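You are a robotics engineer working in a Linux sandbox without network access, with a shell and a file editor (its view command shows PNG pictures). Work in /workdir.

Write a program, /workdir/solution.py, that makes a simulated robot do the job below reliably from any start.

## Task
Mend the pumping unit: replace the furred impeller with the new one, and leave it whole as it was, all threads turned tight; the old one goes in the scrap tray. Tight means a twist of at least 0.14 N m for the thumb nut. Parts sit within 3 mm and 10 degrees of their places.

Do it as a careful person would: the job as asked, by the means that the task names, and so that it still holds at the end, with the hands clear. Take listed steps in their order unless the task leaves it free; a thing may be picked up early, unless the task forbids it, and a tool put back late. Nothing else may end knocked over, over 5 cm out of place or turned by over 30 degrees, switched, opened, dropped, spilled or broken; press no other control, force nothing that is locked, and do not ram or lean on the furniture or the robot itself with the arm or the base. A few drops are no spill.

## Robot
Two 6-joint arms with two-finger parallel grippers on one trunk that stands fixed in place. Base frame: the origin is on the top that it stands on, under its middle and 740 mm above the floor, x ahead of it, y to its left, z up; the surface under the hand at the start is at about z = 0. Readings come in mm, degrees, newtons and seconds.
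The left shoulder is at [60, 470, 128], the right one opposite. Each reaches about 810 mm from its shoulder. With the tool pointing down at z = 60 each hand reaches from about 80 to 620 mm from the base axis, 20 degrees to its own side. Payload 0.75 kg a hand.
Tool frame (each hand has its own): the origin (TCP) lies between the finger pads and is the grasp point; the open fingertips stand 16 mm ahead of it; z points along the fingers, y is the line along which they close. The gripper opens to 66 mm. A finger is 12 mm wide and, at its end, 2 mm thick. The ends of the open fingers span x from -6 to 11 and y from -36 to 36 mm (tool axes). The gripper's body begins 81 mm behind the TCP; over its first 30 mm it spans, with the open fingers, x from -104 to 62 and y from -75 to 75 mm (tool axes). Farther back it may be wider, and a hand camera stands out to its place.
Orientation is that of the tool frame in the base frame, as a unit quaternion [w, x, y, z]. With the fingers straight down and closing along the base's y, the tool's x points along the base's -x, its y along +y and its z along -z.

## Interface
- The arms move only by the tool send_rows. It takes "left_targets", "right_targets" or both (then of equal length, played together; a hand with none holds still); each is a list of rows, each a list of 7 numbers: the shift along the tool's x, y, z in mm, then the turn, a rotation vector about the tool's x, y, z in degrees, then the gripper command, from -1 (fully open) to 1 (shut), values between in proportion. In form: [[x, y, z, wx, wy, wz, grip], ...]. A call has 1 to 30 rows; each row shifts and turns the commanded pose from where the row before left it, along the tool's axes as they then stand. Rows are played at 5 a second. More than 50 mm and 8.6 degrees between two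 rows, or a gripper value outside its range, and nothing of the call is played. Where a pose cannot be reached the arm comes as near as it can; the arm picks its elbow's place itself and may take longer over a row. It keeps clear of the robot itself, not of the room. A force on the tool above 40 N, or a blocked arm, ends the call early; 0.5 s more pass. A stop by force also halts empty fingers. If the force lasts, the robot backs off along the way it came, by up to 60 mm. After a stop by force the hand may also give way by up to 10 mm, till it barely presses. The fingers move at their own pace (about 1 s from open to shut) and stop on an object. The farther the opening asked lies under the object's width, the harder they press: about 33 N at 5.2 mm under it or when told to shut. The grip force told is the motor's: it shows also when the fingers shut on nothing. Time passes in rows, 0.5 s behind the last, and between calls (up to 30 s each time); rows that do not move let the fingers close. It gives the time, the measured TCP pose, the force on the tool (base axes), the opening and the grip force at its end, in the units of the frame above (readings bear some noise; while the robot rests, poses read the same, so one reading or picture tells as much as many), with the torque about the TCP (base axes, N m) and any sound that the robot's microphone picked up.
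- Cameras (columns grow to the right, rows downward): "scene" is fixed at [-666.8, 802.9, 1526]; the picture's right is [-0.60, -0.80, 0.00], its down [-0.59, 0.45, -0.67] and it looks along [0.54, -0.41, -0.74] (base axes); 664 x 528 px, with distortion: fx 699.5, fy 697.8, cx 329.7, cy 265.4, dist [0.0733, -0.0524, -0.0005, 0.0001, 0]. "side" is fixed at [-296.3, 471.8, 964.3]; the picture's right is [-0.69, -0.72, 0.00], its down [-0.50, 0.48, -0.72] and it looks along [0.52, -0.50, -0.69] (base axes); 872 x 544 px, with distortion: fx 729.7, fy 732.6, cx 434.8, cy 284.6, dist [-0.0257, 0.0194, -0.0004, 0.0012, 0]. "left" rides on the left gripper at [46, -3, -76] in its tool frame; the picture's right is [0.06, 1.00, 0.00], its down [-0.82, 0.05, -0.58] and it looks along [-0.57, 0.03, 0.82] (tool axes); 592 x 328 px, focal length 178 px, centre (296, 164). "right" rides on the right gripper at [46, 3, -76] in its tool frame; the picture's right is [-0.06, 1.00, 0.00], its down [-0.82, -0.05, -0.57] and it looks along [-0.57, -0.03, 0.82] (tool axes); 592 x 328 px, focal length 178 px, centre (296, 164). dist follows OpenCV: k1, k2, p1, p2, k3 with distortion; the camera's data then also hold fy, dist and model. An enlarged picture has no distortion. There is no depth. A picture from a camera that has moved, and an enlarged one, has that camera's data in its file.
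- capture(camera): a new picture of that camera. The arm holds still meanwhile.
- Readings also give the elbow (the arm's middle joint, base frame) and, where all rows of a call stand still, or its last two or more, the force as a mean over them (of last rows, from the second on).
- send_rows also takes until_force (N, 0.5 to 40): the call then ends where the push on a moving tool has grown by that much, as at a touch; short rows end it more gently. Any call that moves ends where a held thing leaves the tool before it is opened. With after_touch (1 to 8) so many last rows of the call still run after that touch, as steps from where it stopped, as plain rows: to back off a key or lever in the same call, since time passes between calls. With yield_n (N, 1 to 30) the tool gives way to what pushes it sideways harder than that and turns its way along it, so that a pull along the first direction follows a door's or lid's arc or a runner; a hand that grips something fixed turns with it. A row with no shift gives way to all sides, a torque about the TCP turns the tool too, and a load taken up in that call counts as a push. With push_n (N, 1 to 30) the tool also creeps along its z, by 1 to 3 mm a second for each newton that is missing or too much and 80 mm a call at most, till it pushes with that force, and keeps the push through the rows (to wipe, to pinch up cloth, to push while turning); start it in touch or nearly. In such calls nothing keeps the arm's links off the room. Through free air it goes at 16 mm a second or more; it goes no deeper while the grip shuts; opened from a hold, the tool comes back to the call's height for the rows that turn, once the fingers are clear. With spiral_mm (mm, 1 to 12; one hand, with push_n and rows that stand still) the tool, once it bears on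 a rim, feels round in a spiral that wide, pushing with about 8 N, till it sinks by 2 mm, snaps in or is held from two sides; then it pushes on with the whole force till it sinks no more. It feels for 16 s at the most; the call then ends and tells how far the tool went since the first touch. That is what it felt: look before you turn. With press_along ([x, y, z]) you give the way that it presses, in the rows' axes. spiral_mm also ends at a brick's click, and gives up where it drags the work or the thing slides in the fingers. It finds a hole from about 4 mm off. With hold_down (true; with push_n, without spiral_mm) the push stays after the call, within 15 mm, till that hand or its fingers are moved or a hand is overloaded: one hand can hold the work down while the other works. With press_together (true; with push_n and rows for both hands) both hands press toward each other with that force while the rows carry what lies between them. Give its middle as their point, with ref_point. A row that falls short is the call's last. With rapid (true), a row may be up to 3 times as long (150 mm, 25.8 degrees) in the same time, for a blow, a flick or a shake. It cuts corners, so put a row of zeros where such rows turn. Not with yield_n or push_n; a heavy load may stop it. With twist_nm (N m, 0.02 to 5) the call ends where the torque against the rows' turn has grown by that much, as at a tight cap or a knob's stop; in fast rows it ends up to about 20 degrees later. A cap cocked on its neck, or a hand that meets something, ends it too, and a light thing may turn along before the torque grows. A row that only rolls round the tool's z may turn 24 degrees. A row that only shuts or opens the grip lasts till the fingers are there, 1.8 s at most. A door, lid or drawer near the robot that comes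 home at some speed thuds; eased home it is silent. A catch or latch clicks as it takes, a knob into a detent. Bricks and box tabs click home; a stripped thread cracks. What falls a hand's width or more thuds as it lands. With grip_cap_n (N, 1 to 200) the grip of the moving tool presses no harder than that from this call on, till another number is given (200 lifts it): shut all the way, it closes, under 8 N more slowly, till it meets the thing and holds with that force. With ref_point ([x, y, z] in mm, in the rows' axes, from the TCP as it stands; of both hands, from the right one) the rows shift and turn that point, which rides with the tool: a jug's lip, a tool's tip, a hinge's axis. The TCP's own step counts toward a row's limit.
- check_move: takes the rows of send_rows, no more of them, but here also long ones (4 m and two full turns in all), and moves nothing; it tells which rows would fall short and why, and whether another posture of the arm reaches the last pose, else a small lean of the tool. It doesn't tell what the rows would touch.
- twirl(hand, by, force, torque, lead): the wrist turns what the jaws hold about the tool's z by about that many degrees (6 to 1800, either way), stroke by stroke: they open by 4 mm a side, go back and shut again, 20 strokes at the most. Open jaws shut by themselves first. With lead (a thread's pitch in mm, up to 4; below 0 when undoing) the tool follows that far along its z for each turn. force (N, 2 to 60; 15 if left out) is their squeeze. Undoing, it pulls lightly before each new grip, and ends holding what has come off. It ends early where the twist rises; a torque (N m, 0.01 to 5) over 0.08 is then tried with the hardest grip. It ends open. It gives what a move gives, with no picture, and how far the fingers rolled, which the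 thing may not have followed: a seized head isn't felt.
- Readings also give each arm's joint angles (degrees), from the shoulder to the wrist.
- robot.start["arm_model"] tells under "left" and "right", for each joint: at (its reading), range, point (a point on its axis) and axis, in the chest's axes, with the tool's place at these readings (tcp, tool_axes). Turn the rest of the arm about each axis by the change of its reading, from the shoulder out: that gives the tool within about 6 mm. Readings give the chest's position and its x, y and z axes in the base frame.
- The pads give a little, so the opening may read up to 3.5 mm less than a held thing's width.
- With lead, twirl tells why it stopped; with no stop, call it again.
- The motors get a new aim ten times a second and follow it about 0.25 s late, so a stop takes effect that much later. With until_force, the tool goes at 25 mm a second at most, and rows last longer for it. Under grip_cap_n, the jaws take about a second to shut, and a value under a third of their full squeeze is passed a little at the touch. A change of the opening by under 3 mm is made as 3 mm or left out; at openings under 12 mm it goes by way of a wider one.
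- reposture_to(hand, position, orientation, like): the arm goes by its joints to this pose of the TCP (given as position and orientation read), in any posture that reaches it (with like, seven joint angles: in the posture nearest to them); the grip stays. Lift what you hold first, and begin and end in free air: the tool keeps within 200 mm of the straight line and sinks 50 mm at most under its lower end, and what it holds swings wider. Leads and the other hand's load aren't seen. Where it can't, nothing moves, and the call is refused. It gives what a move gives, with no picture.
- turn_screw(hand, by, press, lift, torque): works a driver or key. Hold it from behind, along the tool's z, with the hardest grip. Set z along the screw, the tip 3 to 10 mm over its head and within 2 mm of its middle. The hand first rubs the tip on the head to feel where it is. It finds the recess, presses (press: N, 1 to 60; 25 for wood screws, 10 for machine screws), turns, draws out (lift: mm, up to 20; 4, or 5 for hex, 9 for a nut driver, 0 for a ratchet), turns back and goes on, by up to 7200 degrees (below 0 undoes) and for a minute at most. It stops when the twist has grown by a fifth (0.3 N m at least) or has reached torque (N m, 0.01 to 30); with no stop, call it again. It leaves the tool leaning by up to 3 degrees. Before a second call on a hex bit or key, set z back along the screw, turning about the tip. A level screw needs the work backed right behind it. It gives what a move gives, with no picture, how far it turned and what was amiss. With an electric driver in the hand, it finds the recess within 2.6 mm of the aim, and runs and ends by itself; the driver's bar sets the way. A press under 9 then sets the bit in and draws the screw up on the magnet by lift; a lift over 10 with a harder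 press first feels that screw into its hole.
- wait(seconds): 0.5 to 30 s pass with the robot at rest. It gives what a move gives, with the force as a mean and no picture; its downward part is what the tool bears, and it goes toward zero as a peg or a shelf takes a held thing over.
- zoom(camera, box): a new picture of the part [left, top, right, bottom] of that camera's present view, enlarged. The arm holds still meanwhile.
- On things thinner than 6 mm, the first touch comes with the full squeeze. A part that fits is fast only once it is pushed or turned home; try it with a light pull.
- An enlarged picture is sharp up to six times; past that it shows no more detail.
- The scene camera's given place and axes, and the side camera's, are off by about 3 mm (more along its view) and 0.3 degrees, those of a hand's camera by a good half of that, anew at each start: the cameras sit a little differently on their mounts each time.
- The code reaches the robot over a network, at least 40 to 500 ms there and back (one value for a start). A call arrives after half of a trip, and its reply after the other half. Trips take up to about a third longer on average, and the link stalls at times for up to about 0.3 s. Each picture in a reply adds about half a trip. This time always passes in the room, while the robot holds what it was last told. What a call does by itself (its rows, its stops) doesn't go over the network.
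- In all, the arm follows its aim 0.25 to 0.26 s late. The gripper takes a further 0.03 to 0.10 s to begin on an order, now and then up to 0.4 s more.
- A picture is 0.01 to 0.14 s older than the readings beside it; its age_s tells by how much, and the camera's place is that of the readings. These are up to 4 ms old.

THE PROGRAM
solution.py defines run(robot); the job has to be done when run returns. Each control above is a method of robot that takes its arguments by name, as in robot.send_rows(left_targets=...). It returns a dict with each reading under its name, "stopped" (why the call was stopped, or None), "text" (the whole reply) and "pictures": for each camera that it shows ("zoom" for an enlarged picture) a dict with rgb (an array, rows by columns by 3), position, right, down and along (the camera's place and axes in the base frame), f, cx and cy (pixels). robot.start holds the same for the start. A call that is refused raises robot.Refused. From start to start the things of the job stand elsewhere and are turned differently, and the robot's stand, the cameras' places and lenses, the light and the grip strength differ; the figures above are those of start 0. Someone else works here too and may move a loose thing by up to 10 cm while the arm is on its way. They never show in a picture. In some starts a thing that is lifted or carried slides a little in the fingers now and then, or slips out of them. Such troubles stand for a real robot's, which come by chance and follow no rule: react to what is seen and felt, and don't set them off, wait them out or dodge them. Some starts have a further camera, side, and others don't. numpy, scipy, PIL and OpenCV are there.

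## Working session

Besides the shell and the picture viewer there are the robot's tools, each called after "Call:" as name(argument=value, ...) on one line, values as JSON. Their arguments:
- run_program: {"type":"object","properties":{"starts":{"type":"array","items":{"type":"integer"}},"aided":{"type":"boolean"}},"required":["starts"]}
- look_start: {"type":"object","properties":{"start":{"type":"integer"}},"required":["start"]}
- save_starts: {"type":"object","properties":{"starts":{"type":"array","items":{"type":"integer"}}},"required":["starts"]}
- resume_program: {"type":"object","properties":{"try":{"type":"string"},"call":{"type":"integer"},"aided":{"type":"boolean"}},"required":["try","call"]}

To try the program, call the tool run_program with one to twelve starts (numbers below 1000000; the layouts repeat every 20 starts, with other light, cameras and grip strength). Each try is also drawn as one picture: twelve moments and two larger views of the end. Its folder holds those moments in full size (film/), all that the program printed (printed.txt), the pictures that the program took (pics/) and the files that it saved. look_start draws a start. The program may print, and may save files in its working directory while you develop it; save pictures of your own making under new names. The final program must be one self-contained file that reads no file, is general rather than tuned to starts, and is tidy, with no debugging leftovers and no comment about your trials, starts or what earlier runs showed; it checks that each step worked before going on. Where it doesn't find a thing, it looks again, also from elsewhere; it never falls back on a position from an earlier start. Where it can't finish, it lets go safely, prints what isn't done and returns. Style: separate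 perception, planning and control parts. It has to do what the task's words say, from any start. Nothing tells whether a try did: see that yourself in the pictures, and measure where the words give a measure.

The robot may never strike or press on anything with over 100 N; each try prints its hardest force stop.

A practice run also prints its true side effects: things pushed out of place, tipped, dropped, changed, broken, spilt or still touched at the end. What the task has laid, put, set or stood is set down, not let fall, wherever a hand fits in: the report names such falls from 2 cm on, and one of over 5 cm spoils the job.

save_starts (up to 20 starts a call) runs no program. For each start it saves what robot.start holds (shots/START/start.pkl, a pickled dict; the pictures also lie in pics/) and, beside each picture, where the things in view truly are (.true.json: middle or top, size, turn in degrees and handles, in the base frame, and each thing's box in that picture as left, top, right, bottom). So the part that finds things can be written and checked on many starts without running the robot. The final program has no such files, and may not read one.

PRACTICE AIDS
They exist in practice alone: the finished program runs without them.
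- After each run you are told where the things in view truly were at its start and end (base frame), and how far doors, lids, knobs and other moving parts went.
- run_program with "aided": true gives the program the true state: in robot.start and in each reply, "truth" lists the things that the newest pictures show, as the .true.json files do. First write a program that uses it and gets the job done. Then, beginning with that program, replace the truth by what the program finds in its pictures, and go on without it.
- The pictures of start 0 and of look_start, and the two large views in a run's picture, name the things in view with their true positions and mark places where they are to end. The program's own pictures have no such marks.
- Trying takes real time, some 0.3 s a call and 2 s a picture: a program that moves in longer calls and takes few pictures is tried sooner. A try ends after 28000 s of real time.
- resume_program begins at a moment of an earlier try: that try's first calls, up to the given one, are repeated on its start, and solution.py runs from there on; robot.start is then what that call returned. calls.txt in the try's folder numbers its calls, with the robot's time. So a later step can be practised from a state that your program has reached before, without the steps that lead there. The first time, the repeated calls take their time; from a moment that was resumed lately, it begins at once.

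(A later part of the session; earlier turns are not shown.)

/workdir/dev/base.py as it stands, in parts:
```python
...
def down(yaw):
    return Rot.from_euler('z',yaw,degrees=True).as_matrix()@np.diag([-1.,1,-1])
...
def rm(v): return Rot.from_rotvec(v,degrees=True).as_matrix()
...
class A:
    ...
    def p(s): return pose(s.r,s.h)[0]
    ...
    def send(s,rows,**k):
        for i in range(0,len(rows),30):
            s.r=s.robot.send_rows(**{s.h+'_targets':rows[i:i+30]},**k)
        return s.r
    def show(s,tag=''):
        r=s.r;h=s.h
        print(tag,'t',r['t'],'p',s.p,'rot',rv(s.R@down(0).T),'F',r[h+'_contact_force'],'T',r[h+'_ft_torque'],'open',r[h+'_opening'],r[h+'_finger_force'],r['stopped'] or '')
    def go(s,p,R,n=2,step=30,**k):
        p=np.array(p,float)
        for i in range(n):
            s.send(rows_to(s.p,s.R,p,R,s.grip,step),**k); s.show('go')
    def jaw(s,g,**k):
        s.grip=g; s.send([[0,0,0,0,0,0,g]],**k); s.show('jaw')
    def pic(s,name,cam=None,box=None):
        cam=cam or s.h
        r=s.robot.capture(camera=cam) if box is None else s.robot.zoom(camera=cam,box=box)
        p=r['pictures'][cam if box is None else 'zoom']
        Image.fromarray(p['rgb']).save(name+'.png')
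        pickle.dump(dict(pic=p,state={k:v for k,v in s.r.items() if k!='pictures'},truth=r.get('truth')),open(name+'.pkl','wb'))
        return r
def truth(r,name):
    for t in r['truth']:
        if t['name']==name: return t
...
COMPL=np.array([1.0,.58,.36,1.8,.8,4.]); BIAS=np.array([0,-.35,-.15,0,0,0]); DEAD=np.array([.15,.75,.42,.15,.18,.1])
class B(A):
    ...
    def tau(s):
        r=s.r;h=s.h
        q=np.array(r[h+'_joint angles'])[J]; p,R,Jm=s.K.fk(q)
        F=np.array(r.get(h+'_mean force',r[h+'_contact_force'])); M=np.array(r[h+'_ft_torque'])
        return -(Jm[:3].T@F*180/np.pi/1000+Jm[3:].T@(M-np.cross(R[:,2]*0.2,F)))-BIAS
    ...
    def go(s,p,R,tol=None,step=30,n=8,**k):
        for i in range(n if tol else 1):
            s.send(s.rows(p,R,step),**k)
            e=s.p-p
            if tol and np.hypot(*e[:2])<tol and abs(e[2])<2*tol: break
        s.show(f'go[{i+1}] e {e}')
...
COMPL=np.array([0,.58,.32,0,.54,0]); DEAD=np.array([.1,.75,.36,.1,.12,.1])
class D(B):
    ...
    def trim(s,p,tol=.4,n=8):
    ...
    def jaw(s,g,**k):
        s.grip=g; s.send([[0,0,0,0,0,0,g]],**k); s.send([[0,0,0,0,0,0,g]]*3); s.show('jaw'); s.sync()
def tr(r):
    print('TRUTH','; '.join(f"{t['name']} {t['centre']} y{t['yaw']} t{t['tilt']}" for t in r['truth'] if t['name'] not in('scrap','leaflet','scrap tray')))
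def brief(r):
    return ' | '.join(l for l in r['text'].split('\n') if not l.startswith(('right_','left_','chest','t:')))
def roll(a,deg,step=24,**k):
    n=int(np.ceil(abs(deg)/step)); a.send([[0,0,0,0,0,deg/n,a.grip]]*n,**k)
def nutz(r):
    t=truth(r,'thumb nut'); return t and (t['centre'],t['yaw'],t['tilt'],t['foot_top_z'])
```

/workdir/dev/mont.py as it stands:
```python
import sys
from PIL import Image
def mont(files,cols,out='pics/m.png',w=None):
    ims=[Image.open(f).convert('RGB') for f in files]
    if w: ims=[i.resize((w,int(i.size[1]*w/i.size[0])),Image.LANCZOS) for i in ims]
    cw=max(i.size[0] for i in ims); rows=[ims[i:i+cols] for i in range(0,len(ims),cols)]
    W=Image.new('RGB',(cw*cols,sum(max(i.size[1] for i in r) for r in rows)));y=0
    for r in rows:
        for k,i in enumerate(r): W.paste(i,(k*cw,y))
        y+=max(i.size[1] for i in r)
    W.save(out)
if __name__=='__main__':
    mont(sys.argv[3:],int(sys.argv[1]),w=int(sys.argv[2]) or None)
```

View /workdir/pics/m.png

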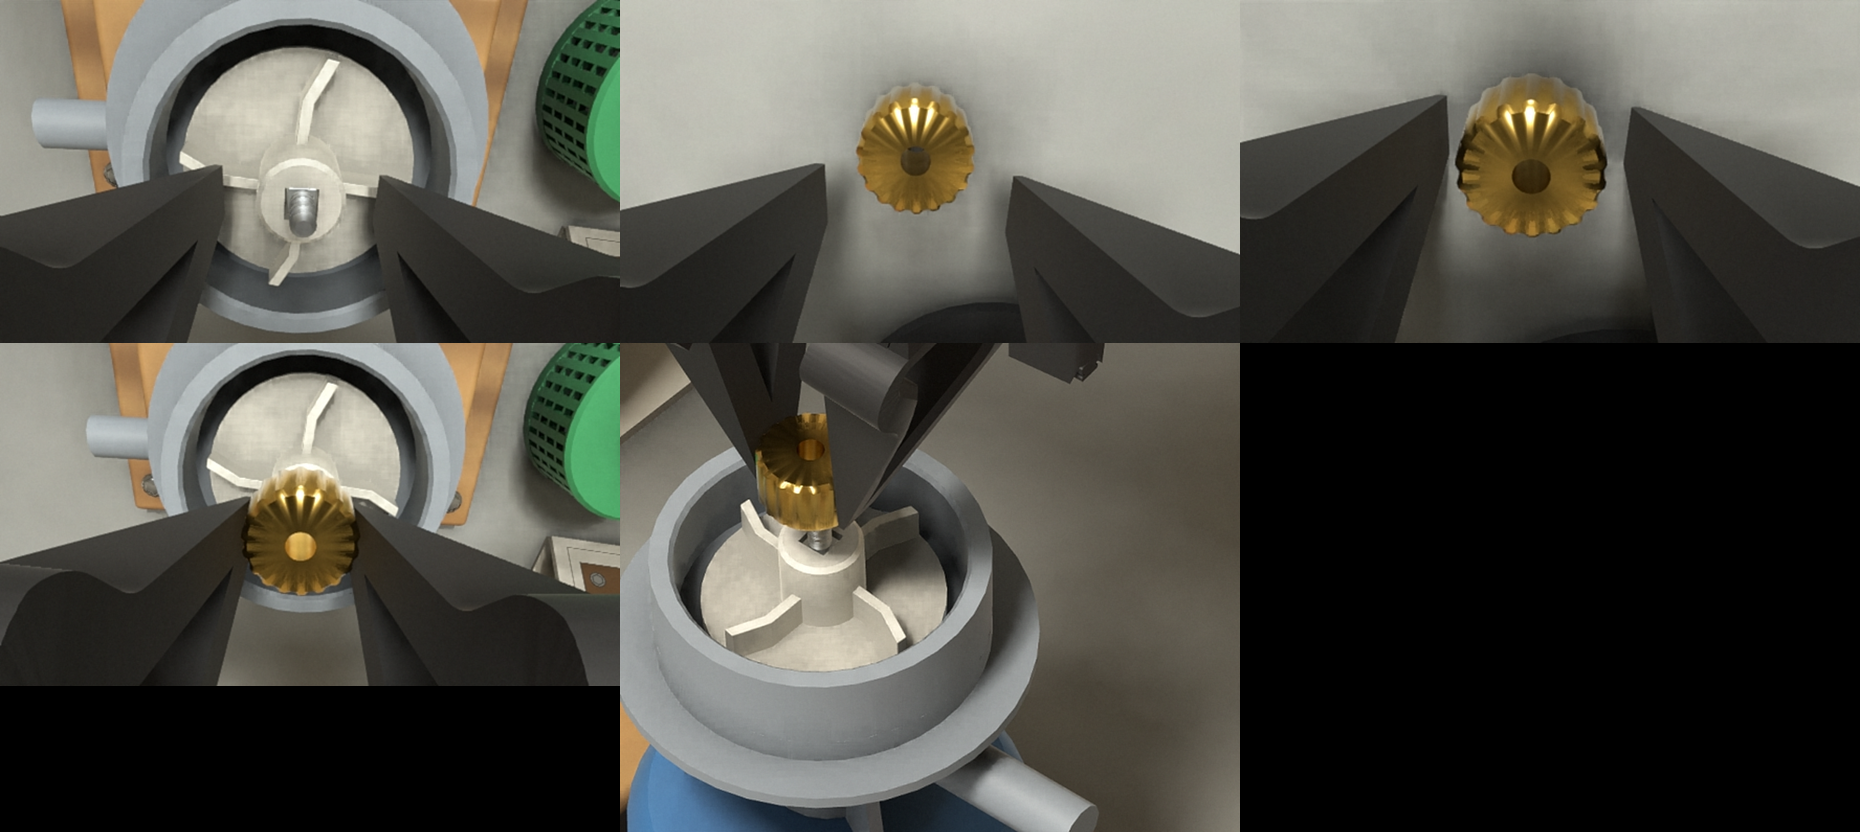

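Call:
resume_program(try="022_start9", call=263, aided=true)

```text
start 9: the program ran to its end; ended at 573 s after 35 calls; force stops 0; side effects: cp impeller is still touched; cp nut is still touched; picture: runs/023_start9/film.png
truly, at the start (base frame, mm): new impeller middle [187.0, -16.0, 11.0], turned -19.0 degrees; inlet cover middle [300.0, 100.0, 166.0], turned -90.0 degrees; strainer middle [300.0, 100.0, 168.0], turned -90.0 degrees; scrap top [322.0, -190.0, 4.0], turned -61.0 degrees; leaflet middle [489.0, 454.0, 133.0], turned -95.0 degrees; scrap tray middle [322.0, -190.0, 13.0], turned -61.0 degrees
truly, at the end (base frame, mm): new impeller middle [300.0, 100.0, 153.0], turned -8.0 degrees; thumb nut middle [300.0, 100.0, 171.0], turned 1.0 degrees; inlet cover middle [192.0, 225.0, 12.0], turned -90.0 degrees; strainer middle [300.0, 260.0, 34.0], turned -90.0 degrees; furred impeller middle [131.0, 112.0, 11.0], turned -122.0 degrees; scrap top [322.0, -190.0, 4.0], turned -61.0 degrees; scrap tray middle [322.0, -190.0, 13.0], turned -61.0 degrees; leaflet middle [489.0, 454.0, 133.0], turned -95.0 degrees
0])
back t 509.8 p [304.7 100.1 182.4] rot [ -1.45   0.79 103.32] F [-0.1, -1.1, 2.6] T [0.15, 0.14, -0.01] open 33.1 0.2 
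go e [ 1.2  0.9 -1.9] [0.3  0.2  0.16] t 511.8 p [301.   99.6 182.6] rot [ -1.05   0.66 103.48] F [1.2, -2.2, -1.0] T [-0.23, -0.08, -0.01] open 33.1 0.1 
trim [-1.2 -0.9] [0.3 0.1] t 513.6 p [299.5  98.6 182.9] rot [ -1.05   0.53 103.48] F [0.1, 0.4, -2.6] T [-0.19, -0.06, 0.01] open 33.1 0.2 
([300.0, 100.0, 174.0], -109.0, 0, [168.0, 181.0])
jaw t 517.0 p [299.2  98.4 183.4] rot [ -1.05   0.4  103.48] F [3.6, -5.8, 0.4] T [0.01, 0.08, -0.02] open 20.3 24.9 
turn t 521.1 p [299.6  98.7 182.1] rot [ -2.11   1.66 143.15] F [4.7, -5.7, 9.0] T [0.26, 0.25, 0.08] open 20.3 24.8 
-159.7 left joints allow a turn about the tool's z of: [10.0, -330.0] ([300.0, 100.0, 174.0], -72.0, 0, [167.0, 180.0])
jaw t 529.9 p [299.5  99.2 181.9] rot [ -2.11   0.66 102.99] F [-3.0, 4.9, 0.5] T [-0.27, -0.09, -0.04] open 20.7 23.6 
turn t 534.3 p [299.2  99.  180.6] rot [ -2.27   1.96 143.36] F [2.4, -1.8, 7.6] T [0.24, 0.28, 0.08] open 20.3 22.4 
-159.6 left joints allow a turn about the tool's z of: [10.0, -330.0] ([300.0, 100.0, 173.0], -36.0, 0, [166.0, 179.0])
jaw t 542.6 p [299.5  98.7 179. ] rot [ -2.63   0.79 102.41] F [-1.4, 1.8, 0.9] T [-0.16, -0.06, 0.02] open 20.3 23.4 
turn t 546.6 p [299.7  98.7 177.6] rot [ -2.71   2.26 142.99] F [1.1, -2.5, 6.1] T [0.19, 0.14, 0.05] open 20.3 22.3 
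-159.9 left joints allow a turn about the tool's z of: [10.0, -330.0] ([300.0, 100.0, 172.0], 0.0, 0, [166.0, 179.0])
jaw t 554.6 p [299.4  99.1 175.5] rot [ -2.63   0.92 102.57] F [-2.9, 5.7, -0.4] T [-0.26, -0.1, 0.01] open 20.3 23.1 
turn t 558.7 p [299.3  99.  174.2] rot [ -2.71   2.26 143.13] F [0.2, -1.4, 12.6] T [0.23, 0.23, 0.06] open 20.3 22.4 
-159.7 left joints allow a turn about the tool's z of: [10.0, -330.0] ([300.0, 100.0, 171.0], 36.0, 0, [165.0, 178.0])
jaw t 570.3 p [300.7  95.6 169.8] rot [   0.81   -4.06 -112.8 ] F [5.2, -2.1, -3.3] T [-0.18, -0.11, -1.42] open 26.9 20.0 
turn t 571.9 p [296.2  96.7 169.2] rot [   1.1    -3.61 -152.42] F [-1.6, 3.2, -5.7] T [-0.31, -0.09, 0.33] open 19.1 21.8 stopped in row 4 (left hand): the torque grew by the amount asked; the commanded pose is now the measured one
-94.8 left joints allow a turn about the tool's z of: [80.0, -270.0] | stops so far: 1 | stopped in row 4 (left hand): the torque grew by the amount asked; the commanded pose is now the measured one ([300.0, 100.0, 171.0], 1.0, 0, [165.0, 178.0])
```

```bash
cd /workdir; ls runs/*/log.*; python3 - <<'E'
import numpy as np
np.set_printoptions(precision=2,suppress=True,linewidth=200)
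L=np.load('runs/011_start9/log.npy')
for l in L[::2]: print(l[[0,1,2,4]],l[[6,7,8,10]],l[[12,13,14,16]])
E
```

```text
runs/006_start0/log.pkl
runs/006_start13/log.pkl
runs/011_start9/log.npy
runs/018_start9/log.npy
[ 0.15  0.14 -0.33  0.16] [ 0.36  0.47 -0.72  0.35] [ 0.15  1.28 -0.5   0.21]
[ 0.15  0.14 -0.33  0.16] [ 0.38  0.53 -0.8   0.38] [ 0.06  1.18 -0.05  0.15]
[ 0.15  0.14 -0.33  0.16] [ 0.43  0.63 -0.88  0.46] [0.12 0.96 0.02 0.07]
[ 0.15  0.14 -0.33  0.16] [ 0.5   0.75 -0.99  0.54] [-0.03  0.92  0.17  0.07]
[ 0.15  0.14 -0.33  0.16] [ 0.49  0.77 -0.96  0.49] [0.   0.76 0.13 0.04]
[ 0.15  0.14 -0.33  0.16] [ 0.46  0.87 -1.04  0.54] [-0.05  0.68  0.11 -0.04]
[ 0.15  0.14 -0.33  0.16] [ 0.45  0.87 -0.98  0.48] [-0.01  0.67  0.15  0.01]
[ 0.15  0.14 -0.33  0.16] [ 0.42  0.8  -0.84  0.41] [0.07 0.69 0.19 0.  ]
[ 0.15  0.14 -0.33  0.16] [ 0.45  0.86 -0.89  0.49] [-0.02  0.58  0.12 -0.02]
[ 0.15  0.14 -0.33  0.16] [ 0.45  0.88 -0.88  0.46] [ 0.03  0.62  0.17 -0.01]
[ 0.15  0.14 -0.33  0.16] [ 0.44  0.86 -0.83  0.43] [0.04 0.56 0.16 0.  ]
[ 0.15  0.14 -0.33  0.16] [ 0.44  0.86 -0.8   0.41] [0.01 0.52 0.17 0.04]
[ 0.15  0.14 -0.33  0.16] [ 0.47  0.96 -0.93  0.53] [-0.06  0.46  0.16 -0.01]
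[ 0.15  0.14 -0.33  0.16] [ 0.47  0.95 -0.9   0.51] [-0.01  0.4   0.12 -0.01]
[ 0.15  0.14 -0.33  0.16] [ 0.53  1.02 -0.9   0.5 ] [-0.2   0.41 -0.06  0.06]
[ 0.15  0.14 -0.33  0.16] [ 0.44  1.02 -0.63  0.49] [-0.21 -0.06  0.79 -0.23]
[ 0.15  0.14 -0.33  0.16] [ 0.43  0.92 -0.4   0.36] [-0.1  -0.11  0.49 -0.09]
[ 0.15  0.14 -0.33  0.16] [ 0.35  0.91 -0.21  0.27] [-0.07 -0.11  0.69 -0.15]
[ 0.15  0.14 -0.33  0.16] [ 0.27  0.85 -0.18  0.21] [-0.1   0.11 -0.61 -0.04]
[ 0.15  0.14 -0.33  0.16] [0.32 0.79 0.02 0.07] [-0.11 -0.02  0.56 -0.11]
[ 0.15  0.14 -0.33  0.16] [0.28 0.75 0.12 0.01] [-0.06 -0.16  0.59 -0.15]
[ 0.15  0.14 -0.33  0.16] [ 0.22  0.72  0.17 -0.02] [-0.2   0.09  0.01 -0.11]
[ 0.15  0.54 -0.33  0.16] [ 0.12  0.69  0.19 -0.11] [-0.13  0.9  -0.55  0.14]
[ 0.15  0.94 -0.33  0.16] [ 0.19  0.86 -0.04  0.15] [-0.    1.24  0.12  0.03]
[ 0.15  1.34 -0.33  0.16] [ 0.19  1.05 -0.02  0.09] [-0.    1.37  0.39 -0.18]
[ 0.15  1.74 -0.33  0.16] [ 0.24  1.58 -0.06  0.11] [-0.05  1.31 -0.09  0.18]
[ 0.15  2.14 -0.33  0.16] [ 0.23  2.35 -0.4   0.41] [-0.03  1.33 -0.68  0.26]
[ 0.15  2.54 -0.33  0.16] [ 0.21  2.53 -0.12  0.11] [ 0.12  1.11  0.87 -0.2 ]
[ 0.15  2.94 -0.33  0.16] [ 0.24  2.73  0.   -0.11] [-0.04  1.41  0.7  -0.26]
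[ 0.15  2.54 -0.33  0.16] [ 0.21  2.84 -0.06 -0.  ] [-0.03  0.9  -0.07  0.24]
[ 0.15  2.14 -0.33  0.16] [ 0.23  2.89 -0.3   0.19] [ 0.15  0.02  0.8  -0.23]
[ 0.15  1.74 -0.33  0.16] [ 0.09  2.85 -0.36  0.25] [-0.15 -0.17 -0.52  0.11]
[ 0.15  1.34 -0.33  0.16] [ 0.1   2.68 -0.26  0.22] [ 0.12 -0.74 -0.2   0.13]
[ 0.15  0.94 -0.33  0.16] [ 0.1   2.56 -0.4   0.33] [-0.08 -0.86 -0.71  0.27]
[ 0.15  0.54 -0.33  0.16] [ 0.19  2.25 -0.22  0.24] [ 0.17 -1.56  0.14 -0.06]
[ 0.15  0.14 -0.33  0.16] [ 0.18  1.89 -0.41  0.38] [ 0.02 -1.51  0.78 -0.13]
[ 0.15  0.54 -0.33  0.16] [ 0.17  1.72  0.04 -0.06] [-0.03 -1.12  0.79 -0.25]
[ 0.15  0.94 -0.33  0.16] [ 0.23  1.55  0.18 -0.1 ] [ 0.03 -0.12  0.39 -0.05]
[ 0.15  1.34 -0.33  0.16] [ 0.23  1.59 -0.16  0.21] [ 0.05  0.81 -0.09 -0.07]
[ 0.15  1.74 -0.33  0.16] [ 0.16  1.7  -0.15  0.14] [-0.13  1.09  0.68 -0.18]
[ 0.15  2.14 -0.33  0.16] [ 0.15  2.38 -0.3   0.29] [-0.01  1.48 -0.38  0.26]
[ 0.15  2.54 -0.33  0.16] [ 0.18  2.57 -0.38  0.33] [-0.02  1.39  0.1  -0.09]
[ 0.15  2.94 -0.33  0.16] [ 0.16  2.97 -0.46  0.26] [-0.    1.44  0.29 -0.18]
[ 0.15  2.54 -0.33  0.16] [ 0.17  3.11 -0.62  0.38] [-0.13  1.21 -0.66  0.24]
[ 0.15  2.14 -0.33  0.16] [ 0.16  3.12 -0.77  0.58] [ 0.1   0.73 -0.73  0.26]
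[ 0.15  1.74 -0.33  0.16] [ 0.18  3.07 -0.65  0.52] [ 0.1  -0.14 -0.06  0.08]
[ 0.15  1.34 -0.33  0.16] [ 0.08  2.94 -0.52  0.32] [ 0.08 -0.94  0.57 -0.21]
[ 0.15  0.94 -0.33  0.16] [ 0.06  2.62 -0.36  0.22] [ 0.07 -1.52  0.72 -0.25]
[ 0.15  0.54 -0.33  0.16] [ 0.11  2.47 -0.37  0.23] [-0.05 -1.35 -0.46  0.2 ]
[ 0.15  0.14 -0.33  0.16] [ 0.17  1.91 -0.29  0.33] [ 0.14 -1.18 -0.66  0.29]
[ 0.15  0.14 -0.03  0.16] [ 0.15  1.76 -0.2   0.3 ] [ 0.06 -1.31  0.57 -0.14]
[0.15 0.14 0.27 0.16] [0.15 1.61 0.42 0.08] [-0.02 -1.21  0.6  -0.02]
[0.15 0.14 0.57 0.16] [0.21 1.48 0.63 0.25] [ 0.15 -0.63 -0.06  0.23]
[0.15 0.14 0.87 0.16] [0.13 1.32 1.02 0.18] [ 0.01 -0.96  0.8  -0.15]
[0.15 0.14 1.17 0.16] [0.21 1.18 1.4  0.04] [ 0.15 -0.72  0.42  0.19]
[0.15 0.14 0.87 0.16] [0.24 1.09 1.35 0.05] [-0.19 -0.72  0.2  -0.23]
[0.15 0.14 0.57 0.16] [0.13 1.07 1.12 0.2 ] [-0.03 -0.29 -0.82  0.02]
[0.15 0.14 0.27 0.16] [ 0.19  1.01  0.81 -0.  ] [-0.   -0.35  0.22 -0.23]
[ 0.15  0.14 -0.03  0.16] [ 0.13  0.88  0.56 -0.03] [-0.02  0.05 -0.84  0.24]
[ 0.15  0.14 -0.33  0.16] [0.15 0.85 0.09 0.15] [ 0.09  0.14 -0.62  0.07]
[ 0.15  0.14 -0.03  0.16] [0.21 0.76 0.22 0.05] [ 0.07 -0.07  0.33 -0.09]
[0.15 0.14 0.27 0.16] [0.2  0.85 0.29 0.21] [ 0.07  0.08  0.81 -0.16]
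[0.15 0.14 0.57 0.16] [0.25 0.76 0.84 0.01] [ 0.07 -0.02  0.89 -0.07]
[0.15 0.14 0.87 0.16] [0.22 0.77 1.17 0.08] [-0.1  -0.2   0.82 -0.13]
[0.15 0.14 1.17 0.16] [0.25 0.74 1.28 0.09] [-0.12  0.2   0.75 -0.07]
[0.15 0.14 0.87 0.16] [0.18 0.74 1.24 0.19] [-0.03  0.51 -0.69  0.26]
[0.15 0.14 0.57 0.16] [0.22 0.74 0.97 0.15] [ 0.04  0.55 -0.75  0.08]
[0.15 0.14 0.27 0.16] [0.24 0.68 0.41 0.25] [ 0.09  0.79 -0.78  0.2 ]
[ 0.15  0.14 -0.03  0.16] [0.36 0.72 0.26 0.24] [ 0.11  0.24 -0.13 -0.02]
[ 0.15  0.14 -0.33  0.16] [0.27 0.75 0.02 0.26] [-0.07  0.11  0.08 -0.15]
```

```bash
cd /workdir; head -12 runs/023_start9/printed.txt | cut -c1-220; sed -n '263,275p' runs/023_start9/calls.txt; cat >> dev/base.py <<'E'
TF=np.array([.2,1.4,.8,.2,.25,.1]); CL=np.array([1.3,.33,.17,.7,.54,0])
def leadof(t):
    c=np.clip(t,-TF,TF); return COMPL*c+CL*(t-c)
class E(D):
    def sync(s): s.lead=leadof(s.tau())
    def play(s,qs,hold=4,**k):
        D.play(s,qs,hold,**k); s.lead=np.where(COMPL>0,leadof(s.tau()),s.lead)
E
cat > dev/e18.py <<'E'
def run(robot):
    a=E(robot,'left'); a.sync()
    C=rm([-.8,0,.7]); X,Y=299.8,98.7
    q6=lambda: a.r['left_joint angles'][6]
    def Rnow(): 
        M=C.T@a.R; return C@down(np.degrees(np.arctan2(-M[0,1],M[1,1])))
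    for i in range(10):
        a.go([X,Y,max(180.5,184.5-.7*i)],Rnow()); a.trim([X,Y],tol=.7,n=2)
        a.jaw(1,grip_cap_n=25)
        n=int(np.ceil((q6()+160)/24))
        a.send([[0,0,(1.5 if i==0 else .7)/n,0,0,(q6()+160)/n,1]]*n+[[0,0,0,0,0,0,1]]*2,twist_nm=.1); a.show('turn'); print(q6(),nutz(a.r))
        if q6()>-140: break
        a.grip=0.0; a.send([[0,0,0,0,0,0,a.grip]])
        roll(a,q6()-160); a.sync()
    for i in range(14):
        a.send([[0,0,0,0,0,2,1]]+[[0,0,0,0,0,0,1]]*2); print(q6(),a.r['left_ft_torque'],a.tau()[5],nutz(a.r),truth(a.r,'new impeller')['yaw'],brief(a.r)[60:])
        if a.r['left_ft_torque'][2]>.3: break
    a.pic('j2',box=[236,100,356,190]); a.pic('j2s','scene',box=[290,235,350,300])
E
cat dev/base.py dev/e18.py > solution.py
```

```text
go e [ 0.3  0.6 -0.5] [ 0.11 -0.34 -0.12] t 498.8 p [304.5  99.6 192.5] rot [-0.69 -0.34  0.57] F [3.3, -5.3, 3.2] T [0.19, 0.2, 0.04] open 20.3 24.3 
([300.0, 101.0, 182.0], -109.0, 0, [175.0, 188.0])
push t 501.2 p [303.9  98.6 185.3] rot [-1.26 -0.46  0.46] F [1.7, -3.5, 4.4] T [0.14, 0.18, -0.02] open 20.3 23.8 
([300.0, 100.0, 174.0], -109.0, 0, [168.0, 181.0])
push t 503.6 p [303.8  98.6 185.2] rot [-1.49 -0.69  0.46] F [2.8, -5.3, 12.9] T [0.38, 0.3, -0.01] open 20.3 24.1 
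([300.0, 100.0, 174.0], -109.0, 0, [168.0, 181.0])
jaw t 507.8 p [303.9  98.6 185.2] rot [-1.6  -0.69  0.46] F [2.1, -1.8, 1.1] T [0.2, 0.19, -0.03] open 33.1 0.3 
([300.0, 100.0, 174.0], -109.0, 0, [168.0, 181.0])
back t 509.8 p [304.7 100.1 182.4] rot [ -1.45   0.79 103.32] F [-0.1, -1.1, 2.6] T [0.15, 0.14, -0.01] open 33.1 0.2 
go e [ 1.2  0.9 -1.9] [0.3  0.2  0.16] t 511.8 p [301.   99.6 182.6] rot [ -1.05   0.66 103.48] F [1.2, -2.2, -1.0] T [-0.23, -0.08, -0.01] open 33.1 0.1 
trim [-1.2 -0.9] [0.3 0.1] t 513.6 p [299.5  98.6 182.9] rot [ -1.05   0.53 103.48] F [0.1, 0.4, -2.6] T [-0.19, -0.06, 0.01] open 33.1 0.2 
([300.0, 100.0, 174.0], -109.0, 0, [168.0, 181.0])
263 496.6 s send_rows
264 498.8 s send_rows
265 501.2 s send_rows
266 503.6 s send_rows
267 503.9 s zoom
268 506.5 s send_rows
269 507.8 s send_rows
270 509.8 s send_rows
271 511.8 s send_rows
272 513.6 s send_rows
273 513.9 s zoom
274 515.6 s send_rows
275 517.0 s send_rows
```

Call:
resume_program(try="023_start9", call=272, aided=true)

```text
start 9: the program ran to its end; ended at 639 s after 61 calls; force stops 0; side effects: cp nut is still touched; picture: runs/024_start9/film.png
truly, at the start (base frame, mm): new impeller middle [187.0, -16.0, 11.0], turned -19.0 degrees; inlet cover middle [300.0, 100.0, 166.0], turned -90.0 degrees; strainer middle [300.0, 100.0, 168.0], turned -90.0 degrees; scrap top [322.0, -190.0, 4.0], turned -61.0 degrees; leaflet middle [489.0, 454.0, 133.0], turned -95.0 degrees; scrap tray middle [322.0, -190.0, 13.0], turned -61.0 degrees
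truly, at the end (base frame, mm): new impeller middle [300.0, 100.0, 153.0], turned -1.0 degrees; thumb nut middle [300.0, 100.0, 170.0], turned -99.0 degrees; inlet cover middle [192.0, 225.0, 12.0], turned -90.0 degrees; strainer middle [300.0, 260.0, 34.0], turned -90.0 degrees; furred impeller middle [131.0, 112.0, 11.0], turned -122.0 degrees; scrap top [322.0, -190.0, 4.0], turned -61.0 degrees; scrap tray middle [322.0, -190.0, 13.0], turned -61.0 degrees; leaflet middle [489.0, 454.0, 133.0], turned -95.0 degrees
2, 2.5] T [0.07, 0.14, -0.01] open 21.1 23.6 
turn t 599.6 p [299.3  98.8 178.6] rot [ -0.3    0.75 143.16] F [0.4, -1.6, 2.5] T [0.22, -0.06, 0.03] open 20.7 23.9 
-159.9 ([300.0, 100.0, 170.0], 130.0, 0, [163.0, 177.0])
go e [ 0.4 -0.6  0.1] [-0.11  0.16  0.73] t 606.6 p [300.2  98.1 180.6] rot [ -0.53   0.92 103.07] F [-0.8, 1.6, -1.6] T [0.13, 0.02, 0.0] open 32.8 0.1 
trim [-0.4  0.6] [-0.4  0.6] t 610.2 p [300.3  98.  182.1] rot [ -0.79   0.92 103.07] F [-0.1, 0.0, -2.0] T [-0.22, -0.01, -0.04] open 32.8 0.1 
jaw t 613.2 p [299.9  97.8 182. ] rot [ -0.66   1.05 103.07] F [2.0, -3.5, -0.3] T [0.13, 0.06, 0.03] open 20.3 23.8 
turn t 616.6 p [305.2 104.2 181.8] rot [   0.44   -0.15 -133.33] F [1.1, 7.9, 0.6] T [-0.24, -0.13, -0.18] open 18.7 18.6 stopped in row 13 (left hand): the torque grew by the amount asked; the commanded pose is now the measured one
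-77.0 ([300.0, 100.0, 170.0], -99.0, 0, [163.0, 176.0])
-76.5 [0.1, -0.11, 0.15] -0.14982988864812807 ([300.0, 100.0, 170.0], -99.0, 0, [163.0, 176.0]) -1.0 0]
-78.5 [0.16, -0.05, 0.19] -0.1893756967516577 ([300.0, 100.0, 170.0], -99.0, 0, [163.0, 176.0]) -1.0 0]
-81.3 [0.25, 0.11, -0.04] 0.04142237593183237 ([300.0, 100.0, 170.0], -100.0, 0, [163.0, 176.0]) -1.0 0]
-83.3 [0.14, 0.06, -0.06] 0.060980453278120954 ([300.0, 100.0, 170.0], -99.0, 0, [163.0, 176.0]) -1.0 0]
-85.1 [0.25, 0.11, -0.01] 0.011844168504250657 ([300.0, 100.0, 170.0], -99.0, 0, [163.0, 176.0]) -1.0 0]
-86.9 [0.21, 0.12, 0.02] -0.018254149381941837 ([300.0, 100.0, 170.0], -99.0, 0, [163.0, 176.0]) -1.0 0]
-89.3 [0.17, 0.05, 0.04] -0.03841387045236428 ([300.0, 100.0, 170.0], -99.0, 0, [163.0, 176.0]) -1.0 0]
-90.8 [0.16, 0.04, 0.04] -0.03824558262870781 ([300.0, 100.0, 170.0], -99.0, 0, [163.0, 176.0]) -1.0 0]
-92.7 [0.1, 0.04, 0.11] -0.10886334629144646 ([300.0, 100.0, 170.0], -99.0, 0, [163.0, 176.0]) -1.0 0]
-94.8 [0.27, 0.1, 0.12] -0.11692094560210214 ([300.0, 100.0, 170.0], -99.0, 0, [163.0, 176.0]) -1.0 0]
-96.6 [0.26, 0.07, 0.14] -0.13677365340787992 ([300.0, 100.0, 170.0], -99.0, 0, [163.0, 176.0]) -1.0 0]
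-99.0 [-0.29, -0.12, -0.03] 0.02351536977034819 ([300.0, 100.0, 170.0], -99.0, 0, [163.0, 176.0]) -1.0 0] | stopped in row 3 (left hand): the held thing left the tool; the commanded pose is now the measured one
-100.7 [-0.26, -0.13, -0.04] 0.033795204882022714 ([300.0, 100.0, 170.0], -99.0, 0, [163.0, 176.0]) -1.0 0]
-102.5 [-0.15, -0.05, 0.01] -0.01388497590153836 ([300.0, 100.0, 170.0], -99.0, 0, [163.0, 176.0]) -1.0 0]
```

```bash
cd /workdir; cut -c1-200 runs/024_start9/printed.txt | head -50;  python3 dev/mont.py 2 620 runs/024_start9/{j2,j2s}.png && echo ok
```

```text
go e [ 0.1 -0.8  1.4] [-0.47 -0.31  0.  ] t 515.6 p [299.9  97.9 185.9] rot [ -1.19   0.92 103.48] F [-4.3, 6.2, -3.6] T [-0.2, -0.2, 0.04] open 33.1 0.0 
trim [-0.1  0.8] [-0.3  0.9] t 519.4 p [299.4  98.9 186.3] rot [ -0.79   0.92 103.48] F [-3.5, 4.6, -2.0] T [-0.24, -0.08, -0.02] open 33.1 0.1 
jaw t 522.3 p [299.6  98.8 186.3] rot [ -0.79   0.79 103.48] F [-1.0, 2.4, 1.2] T [-0.09, 0.0, 0.02] open 20.3 24.6 
turn t 526.4 p [299.6  98.4 185.8] rot [ -0.3    1.06 143.53] F [0.2, -0.4, 2.8] T [0.03, -0.04, 0.05] open 20.3 24.3 
-159.6 ([300.0, 100.0, 174.0], -71.0, 0, [167.0, 180.0])
go e [-0.2  0.2 -1.8] [-0.02  0.08  0.57] t 533.3 p [299.6  98.9 182. ] rot [ -0.53   0.79 103.07] F [2.4, -2.8, 4.0] T [0.17, 0.15, 0.0] open 33.1 0.0 
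trim [ 0.2 -0.2] t 533.3 p [299.6  98.9 182. ] rot [ -0.53   0.79 103.07] F [2.4, -2.8, 4.0] T [0.17, 0.15, 0.0] open 33.1 0.0 
jaw t 536.4 p [299.4  99.9 181.9] rot [ -0.26   0.66 103.23] F [-4.0, 8.0, 0.3] T [-0.15, -0.31, 0.0] open 20.7 24.1 
turn t 541.2 p [298.9  99.1 181.2] rot [  0.15   0.6  143.64] F [1.6, -0.2, 3.4] T [0.14, 0.01, 0.03] open 20.3 22.8 
-159.5 ([300.0, 100.0, 173.0], -33.0, 0, [166.0, 179.0])
go e [ 0.1  0.1 -0.9] [0.21 0.19 0.82] t 548.0 p [299.9  98.8 182.2] rot [ -0.26   0.66 102.91] F [-0.7, -0.6, -1.1] T [0.13, 0.16, 0.04] open 33.1 0.1 
trim [-0.1 -0.1] t 548.0 p [299.9  98.8 182.2] rot [ -0.26   0.66 102.91] F [-0.7, -0.6, -1.1] T [0.13, 0.16, 0.04] open 33.1 0.1 
jaw t 551.0 p [299.6  98.5 182.5] rot [ -0.39   0.66 102.82] F [2.2, -4.8, 0.5] T [0.28, 0.21, 0.01] open 20.7 23.9 
turn t 555.1 p [299.6  98.6 182.1] rot [ -0.15   0.91 143.38] F [-1.7, 1.8, 0.9] T [0.14, -0.05, 0.06] open 20.7 23.8 
-159.7 ([300.0, 100.0, 172.0], 8.0, 0, [166.0, 179.0])
go e [ 0.2 -0.6 -0.5] [ 0.08 -0.15  0.65] t 561.9 p [300.   98.1 181.9] rot [ -0.66   0.53 102.98] F [5.6, -7.4, 3.2] T [0.27, 0.12, 0.0] open 32.8 0.0 
trim [-0.2  0.6] t 561.9 p [300.   98.1 181.9] rot [ -0.66   0.53 102.98] F [5.6, -7.4, 3.2] T [0.27, 0.12, 0.0] open 32.8 0.0 
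jaw t 564.8 p [299.7  98.  181.9] rot [ -0.79   0.79 103.07] F [6.4, -6.8, 0.2] T [0.19, 0.28, -0.03] open 21.1 23.1 
turn t 569.2 p [300.   98.2 181.4] rot [ -0.6    1.06 143.16] F [4.6, -6.3, -0.3] T [0.29, 0.0, 0.06] open 21.1 23.5 
-159.9 ([300.0, 100.0, 171.0], 48.0, 0, [165.0, 178.0])
go e [-0.9 -0.1  0.9] [-0.09 -0.01  0.16] t 576.2 p [298.9  98.6 182.6] rot [ -0.66   0.79 103.07] F [-1.3, 1.5, -0.8] T [0.13, 0.13, 0.02] open 32.8 0.0 
trim [0.9 0.1] [-0.2  0. ] t 578.0 p [300.   98.7 183.1] rot [ -0.79   0.79 103.07] F [-3.4, 5.4, -2.9] T [-0.02, 0.07, 0.04] open 32.8 0.0 
jaw t 580.9 p [299.9  97.8 183.2] rot [ -0.79   0.92 103.07] F [-5.9, 7.7, -0.9] T [-0.29, -0.18, 0.0] open 21.1 23.8 
turn t 585.0 p [300.1  98.1 182.4] rot [ -0.45   1.06 143.27] F [1.0, -2.3, 4.2] T [0.35, 0.11, 0.05] open 21.1 24.0 
-159.8 ([300.0, 100.0, 171.0], 89.0, 0, [164.0, 177.0])
go e [-0.2  0.4 -1.6] [0.07 0.02 0.98] t 592.2 p [299.6  99.1 179.4] rot [ -0.53   0.66 103.07] F [1.7, -2.8, 0.8] T [0.14, 0.18, 0.01] open 33.1 0.1 
trim [ 0.2 -0.4] t 592.2 p [299.6  99.1 179.4] rot [ -0.53   0.66 103.07] F [1.7, -2.8, 0.8] T [0.14, 0.18, 0.01] open 33.1 0.1 
jaw t 595.2 p [299.6  99.1 179.2] rot [ -0.53   0.66 103.07] F [1.6, -2.2, 2.5] T [0.07, 0.14, -0.01] open 21.1 23.6 
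turn t 599.6 p [299.3  98.8 178.6] rot [ -0.3    0.75 143.16] F [0.4, -1.6, 2.5] T [0.22, -0.06, 0.03] open 20.7 23.9 
-159.9 ([300.0, 100.0, 170.0], 130.0, 0, [163.0, 177.0])
go e [ 0.4 -0.6  0.1] [-0.11  0.16  0.73] t 606.6 p [300.2  98.1 180.6] rot [ -0.53   0.92 103.07] F [-0.8, 1.6, -1.6] T [0.13, 0.02, 0.0] open 32.8 0.1 
trim [-0.4  0.6] [-0.4  0.6] t 610.2 p [300.3  98.  182.1] rot [ -0.79   0.92 103.07] F [-0.1, 0.0, -2.0] T [-0.22, -0.01, -0.04] open 32.8 0.1 
jaw t 613.2 p [299.9  97.8 182. ] rot [ -0.66   1.05 103.07] F [2.0, -3.5, -0.3] T [0.13, 0.06, 0.03] open 20.3 23.8 
turn t 616.6 p [305.2 104.2 181.8] rot [   0.44   -0.15 -133.33] F [1.1, 7.9, 0.6] T [-0.24, -0.13, -0.18] open 18.7 18.6 stopped in row 13 (left hand): the torque grew by the amount asked; the comman
-77.0 ([300.0, 100.0, 170.0], -99.0, 0, [163.0, 176.0])
-76.5 [0.1, -0.11, 0.15] -0.14982988864812807 ([300.0, 100.0, 170.0], -99.0, 0, [163.0, 176.0]) -1.0 0]
-78.5 [0.16, -0.05, 0.19] -0.1893756967516577 ([300.0, 100.0, 170.0], -99.0, 0, [163.0, 176.0]) -1.0 0]
-81.3 [0.25, 0.11, -0.04] 0.04142237593183237 ([300.0, 100.0, 170.0], -100.0, 0, [163.0, 176.0]) -1.0 0]
-83.3 [0.14, 0.06, -0.06] 0.060980453278120954 ([300.0, 100.0, 170.0], -99.0, 0, [163.0, 176.0]) -1.0 0]
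-85.1 [0.25, 0.11, -0.01] 0.011844168504250657 ([300.0, 100.0, 170.0], -99.0, 0, [163.0, 176.0]) -1.0 0]
-86.9 [0.21, 0.12, 0.02] -0.018254149381941837 ([300.0, 100.0, 170.0], -99.0, 0, [163.0, 176.0]) -1.0 0]
-89.3 [0.17, 0.05, 0.04] -0.03841387045236428 ([300.0, 100.0, 170.0], -99.0, 0, [163.0, 176.0]) -1.0 0]
-90.8 [0.16, 0.04, 0.04] -0.03824558262870781 ([300.0, 100.0, 170.0], -99.0, 0, [163.0, 176.0]) -1.0 0]
-92.7 [0.1, 0.04, 0.11] -0.10886334629144646 ([300.0, 100.0, 170.0], -99.0, 0, [163.0, 176.0]) -1.0 0]
-94.8 [0.27, 0.1, 0.12] -0.11692094560210214 ([300.0, 100.0, 170.0], -99.0, 0, [163.0, 176.0]) -1.0 0]
-96.6 [0.26, 0.07, 0.14] -0.13677365340787992 ([300.0, 100.0, 170.0], -99.0, 0, [163.0, 176.0]) -1.0 0]
-99.0 [-0.29, -0.12, -0.03] 0.02351536977034819 ([300.0, 100.0, 170.0], -99.0, 0, [163.0, 176.0]) -1.0 0] | stopped in row 3 (left hand): the held thing left the tool; the commanded pose is now the me
-100.7 [-0.26, -0.13, -0.04] 0.033795204882022714 ([300.0, 100.0, 170.0], -99.0, 0, [163.0, 176.0]) -1.0 0]
-102.5 [-0.15, -0.05, 0.01] -0.01388497590153836 ([300.0, 100.0, 170.0], -99.0, 0, [163.0, 176.0]) -1.0 0]
ok
```

View /workdir/pics/m.png

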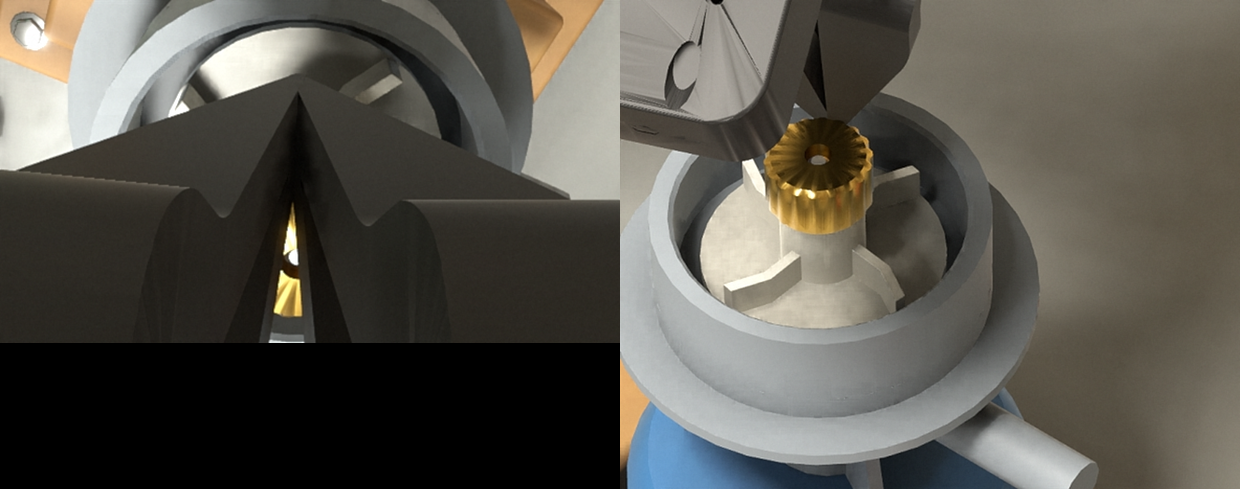

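```bash
cd /workdir; grep -n " 613.2 " runs/024_start9/calls.txt; cat > dev/e19.py <<'E'
def run(robot):
    a=E(robot,'left'); a.sync()
    q6=lambda: a.r['left_joint angles'][6]
    a.send([[0,0,.04,0,0,18,1]]*10+[[0,0,0,0,0,0,1]]*2); a.show('turn')
    for i in range(26):
        a.send([[0,0,0,0,0,3,1]]+[[0,0,0,0,0,0,1]]*2); print(q6(),a.p,a.r['left_ft_torque'],a.r['left_opening'],a.r['left_finger_force'],nutz(a.r)[1],truth(a.r,'new impeller')['yaw'],brief(a.r)[64:])
        if a.r['stopped']: break
E
cat dev/base.py dev/e19.py > solution.py
```

```text
316:316 613.2 s send_rows
```

Call:
resume_program(try="024_start9", call=316, aided=true)

```text
start 9: the program ran to its end; ended at 654 s after 27 calls; force stops 0; side effects: cp nut is still touched; picture: runs/025_start9/film.png
truly, at the start (base frame, mm): new impeller middle [187.0, -16.0, 11.0], turned -19.0 degrees; inlet cover middle [300.0, 100.0, 166.0], turned -90.0 degrees; strainer middle [300.0, 100.0, 168.0], turned -90.0 degrees; scrap top [322.0, -190.0, 4.0], turned -61.0 degrees; leaflet middle [489.0, 454.0, 133.0], turned -95.0 degrees; scrap tray middle [322.0, -190.0, 13.0], turned -61.0 degrees
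truly, at the end (base frame, mm): new impeller middle [300.0, 100.0, 153.0], turned -2.0 degrees; thumb nut middle [300.0, 100.0, 170.0], turned -96.0 degrees; inlet cover middle [192.0, 225.0, 12.0], turned -90.0 degrees; strainer middle [300.0, 260.0, 34.0], turned -90.0 degrees; furred impeller middle [131.0, 112.0, 11.0], turned -122.0 degrees; scrap top [322.0, -190.0, 4.0], turned -61.0 degrees; scrap tray middle [322.0, -190.0, 13.0], turned -61.0 degrees; leaflet middle [489.0, 454.0, 133.0], turned -95.0 degrees
turn t 616.6 p [299.6  99.4 181.6] rot [ -0.62  -0.25 -76.35] F [-0.1, 0.4, 0.2] T [0.11, 0.18, 0.07] open 20.3 23.1 
-22.7 [299.7  99.4 181.6] [0.25, 0.27, 0.04] 20.3 23.0 -48.0 -1.0 
-25.5 [299.7  99.4 181.6] [0.28, 0.15, 0.05] 20.3 23.1 -51.0 -1.0 
-29.0 [299.7  99.4 181.6] [-0.2, -0.22, 0.05] 20.3 23.0 -55.0 -1.0 
-31.8 [299.8  99.4 181.6] [0.13, -0.01, 0.06] 20.3 23.1 -57.0 -1.0 
-34.6 [299.8  99.4 181.6] [0.09, -0.01, 0.05] 20.3 22.9 -60.0 -1.0 
-37.8 [299.9  99.4 181.6] [-0.26, -0.27, 0.03] 20.3 23.3 -63.0 -1.0 
-40.6 [299.9  99.4 181.6] [0.3, 0.16, 0.0] 20.3 22.9 -66.0 -1.0 
-43.5 [300.   99.4 181.6] [-0.18, 0.04, 0.08] 20.3 23.4 -69.0 -1.0 
-47.0 [300.   99.3 181.6] [-0.28, -0.2, 0.05] 20.3 23.1 -72.0 -1.0 
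-49.8 [300.1  99.3 181.6] [0.27, 0.17, 0.06] 20.3 23.1 -75.0 -1.0 
-52.8 [300.1  99.3 181.6] [-0.12, -0.12, 0.05] 20.3 22.9 -78.0 -1.0 
-55.9 [300.1  99.3 181.6] [-0.14, -0.14, 0.05] 20.3 23.1 -81.0 -1.0 
-58.5 [300.1  99.3 181.6] [-0.15, -0.01, 0.09] 20.3 23.3 -83.0 -1.0 
-61.3 [300.1  99.3 181.7] [-0.16, -0.13, 0.11] 20.3 22.8 -85.0 -1.0 
-64.1 [300.1  99.2 181.7] [-0.16, -0.05, 0.13] 20.3 22.4 -87.0 -1.0 
-67.2 [300.1  99.2 181.7] [-0.2, -0.06, 0.18] 20.3 22.9 -89.0 -1.0 
-70.2 [300.2  99.2 181.8] [-0.29, -0.18, 0.22] 20.3 22.8 -91.0 -1.0 
-73.2 [300.3  99.3 181.7] [-0.13, -0.23, 0.24] 20.3 22.7 -92.0 -1.0 
-76.0 [300.4  99.4 181.7] [0.29, 0.21, 0.23] 20.3 23.3 -94.0 -2.0 
-78.9 [300.6  99.5 181.7] [-0.02, 0.01, 0.27] 20.3 23.4 -95.0 -2.0 
-81.9 [301.1 100.1 181.7] [-0.22, -0.14, 0.23] 20.3 23.8 -95.0 -2.0 
-85.0 [301.6 100.3 181.7] [0.07, -0.12, 0.25] 20.7 24.1 -96.0 -2.0 
-88.2 [301.9 100.2 181.8] [0.11, -0.08, 0.21] 20.7 24.6 -96.0 -2.0 
-91.9 [302.6 100.4 181.7] [0.01, -0.15, 0.08] 20.3 22.7 -96.0 -2.0 
-95.0 [303.3 100.3 181.5] [0.21, 0.04, 0.09] 20.3 22.6 -96.0 -2.0 
-97.8 [303.8 100.3 181.5] [0.19, 0.02, 0.13] 19.9 22.0 -96.0 -2.0
```

```bash
cd /workdir; sed -n '333,337p' runs/025_start9/calls.txt; cat > dev/e20.py <<'E'
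def run(robot):
    a=E(robot,'left'); a.sync()
    C=rm([-.8,0,.7]); X,Y=300.5,98.7; R=C@down(0)
    a.jaw(0); a.go([X,Y,200],a.R,step=5); a.go([X,Y,250],R); a.jaw(-1)
    a.go([192,223,250],R); a.go([192,223,80],R); a.pic('k0',box=[216,40,376,170])
    a.go([192,223,26],R,step=8); a.trim([192.5,223.3],tol=.7,n=3); a.jaw(1,grip_cap_n=25)
    a.go([192,223,250],R); a.go([X,Y,250],R); a.go([X,Y,200],R); a.trim([X,Y],tol=.7,n=3); tr(a.pic('k1',box=[196,20,396,190]))
    t=truth(a.r,'inlet cover'); x,y=a.p[:2]+[300,100]-np.array(t['centre'][:2])
    a.go([x,y,191],R,step=3); a.trim([x,y],tol=.7,n=3); a.pic('k1s','scene',box=[290,235,350,300])
    for f in (4,10,20):
        a.send([[0,0,0,0,0,0,1]]*8,push_n=f); a.show('push'); print(truth(a.r,'inlet cover'))
    a.sync(); a.go(a.p,R); a.jaw(-1); a.go([X,Y,250],R); tr(a.pic('k2',box=[196,20,396,190]))
    a.go([300,258,250],R); a.go([300,258,130],R); a.pic('k3',box=[216,30,376,170])
    a.go([300,258,72],R,step=8); a.trim([300.5,258.3],tol=.7,n=3); a.jaw(1,grip_cap_n=25)
    a.go([300,258,290],R); a.go([X,Y,290],R); a.go([X,Y,262],R); a.trim([X,Y],tol=.7,n=3); tr(a.pic('k4',box=[196,20,396,190]))
    t=truth(a.r,'strainer'); x,y=a.p[:2]+[300,100]-np.array(t['centre'][:2])
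    a.go([x,y,250],R,step=3); a.trim([x,y],tol=.7,n=3); a.pic('k4s','scene',box=[270,215,370,320])
    a.go([x,y,215],R,step=3); print(truth(a.r,'strainer'))
    for f in (4,10,20):
        a.send([[0,0,0,0,0,0,1]]*8,push_n=f); a.show('push'); print(truth(a.r,'strainer'))
    a.sync(); a.go(a.p,R); a.jaw(-1); a.go([X,Y,290],R); tr(a.pic('k5',box=[196,20,396,190]))
E
cat dev/base.py dev/e20.py > solution.py
```

```text
333 639.8 s send_rows
334 641.2 s send_rows
335 642.6 s send_rows
336 644.0 s send_rows
337 645.4 s send_rows
```

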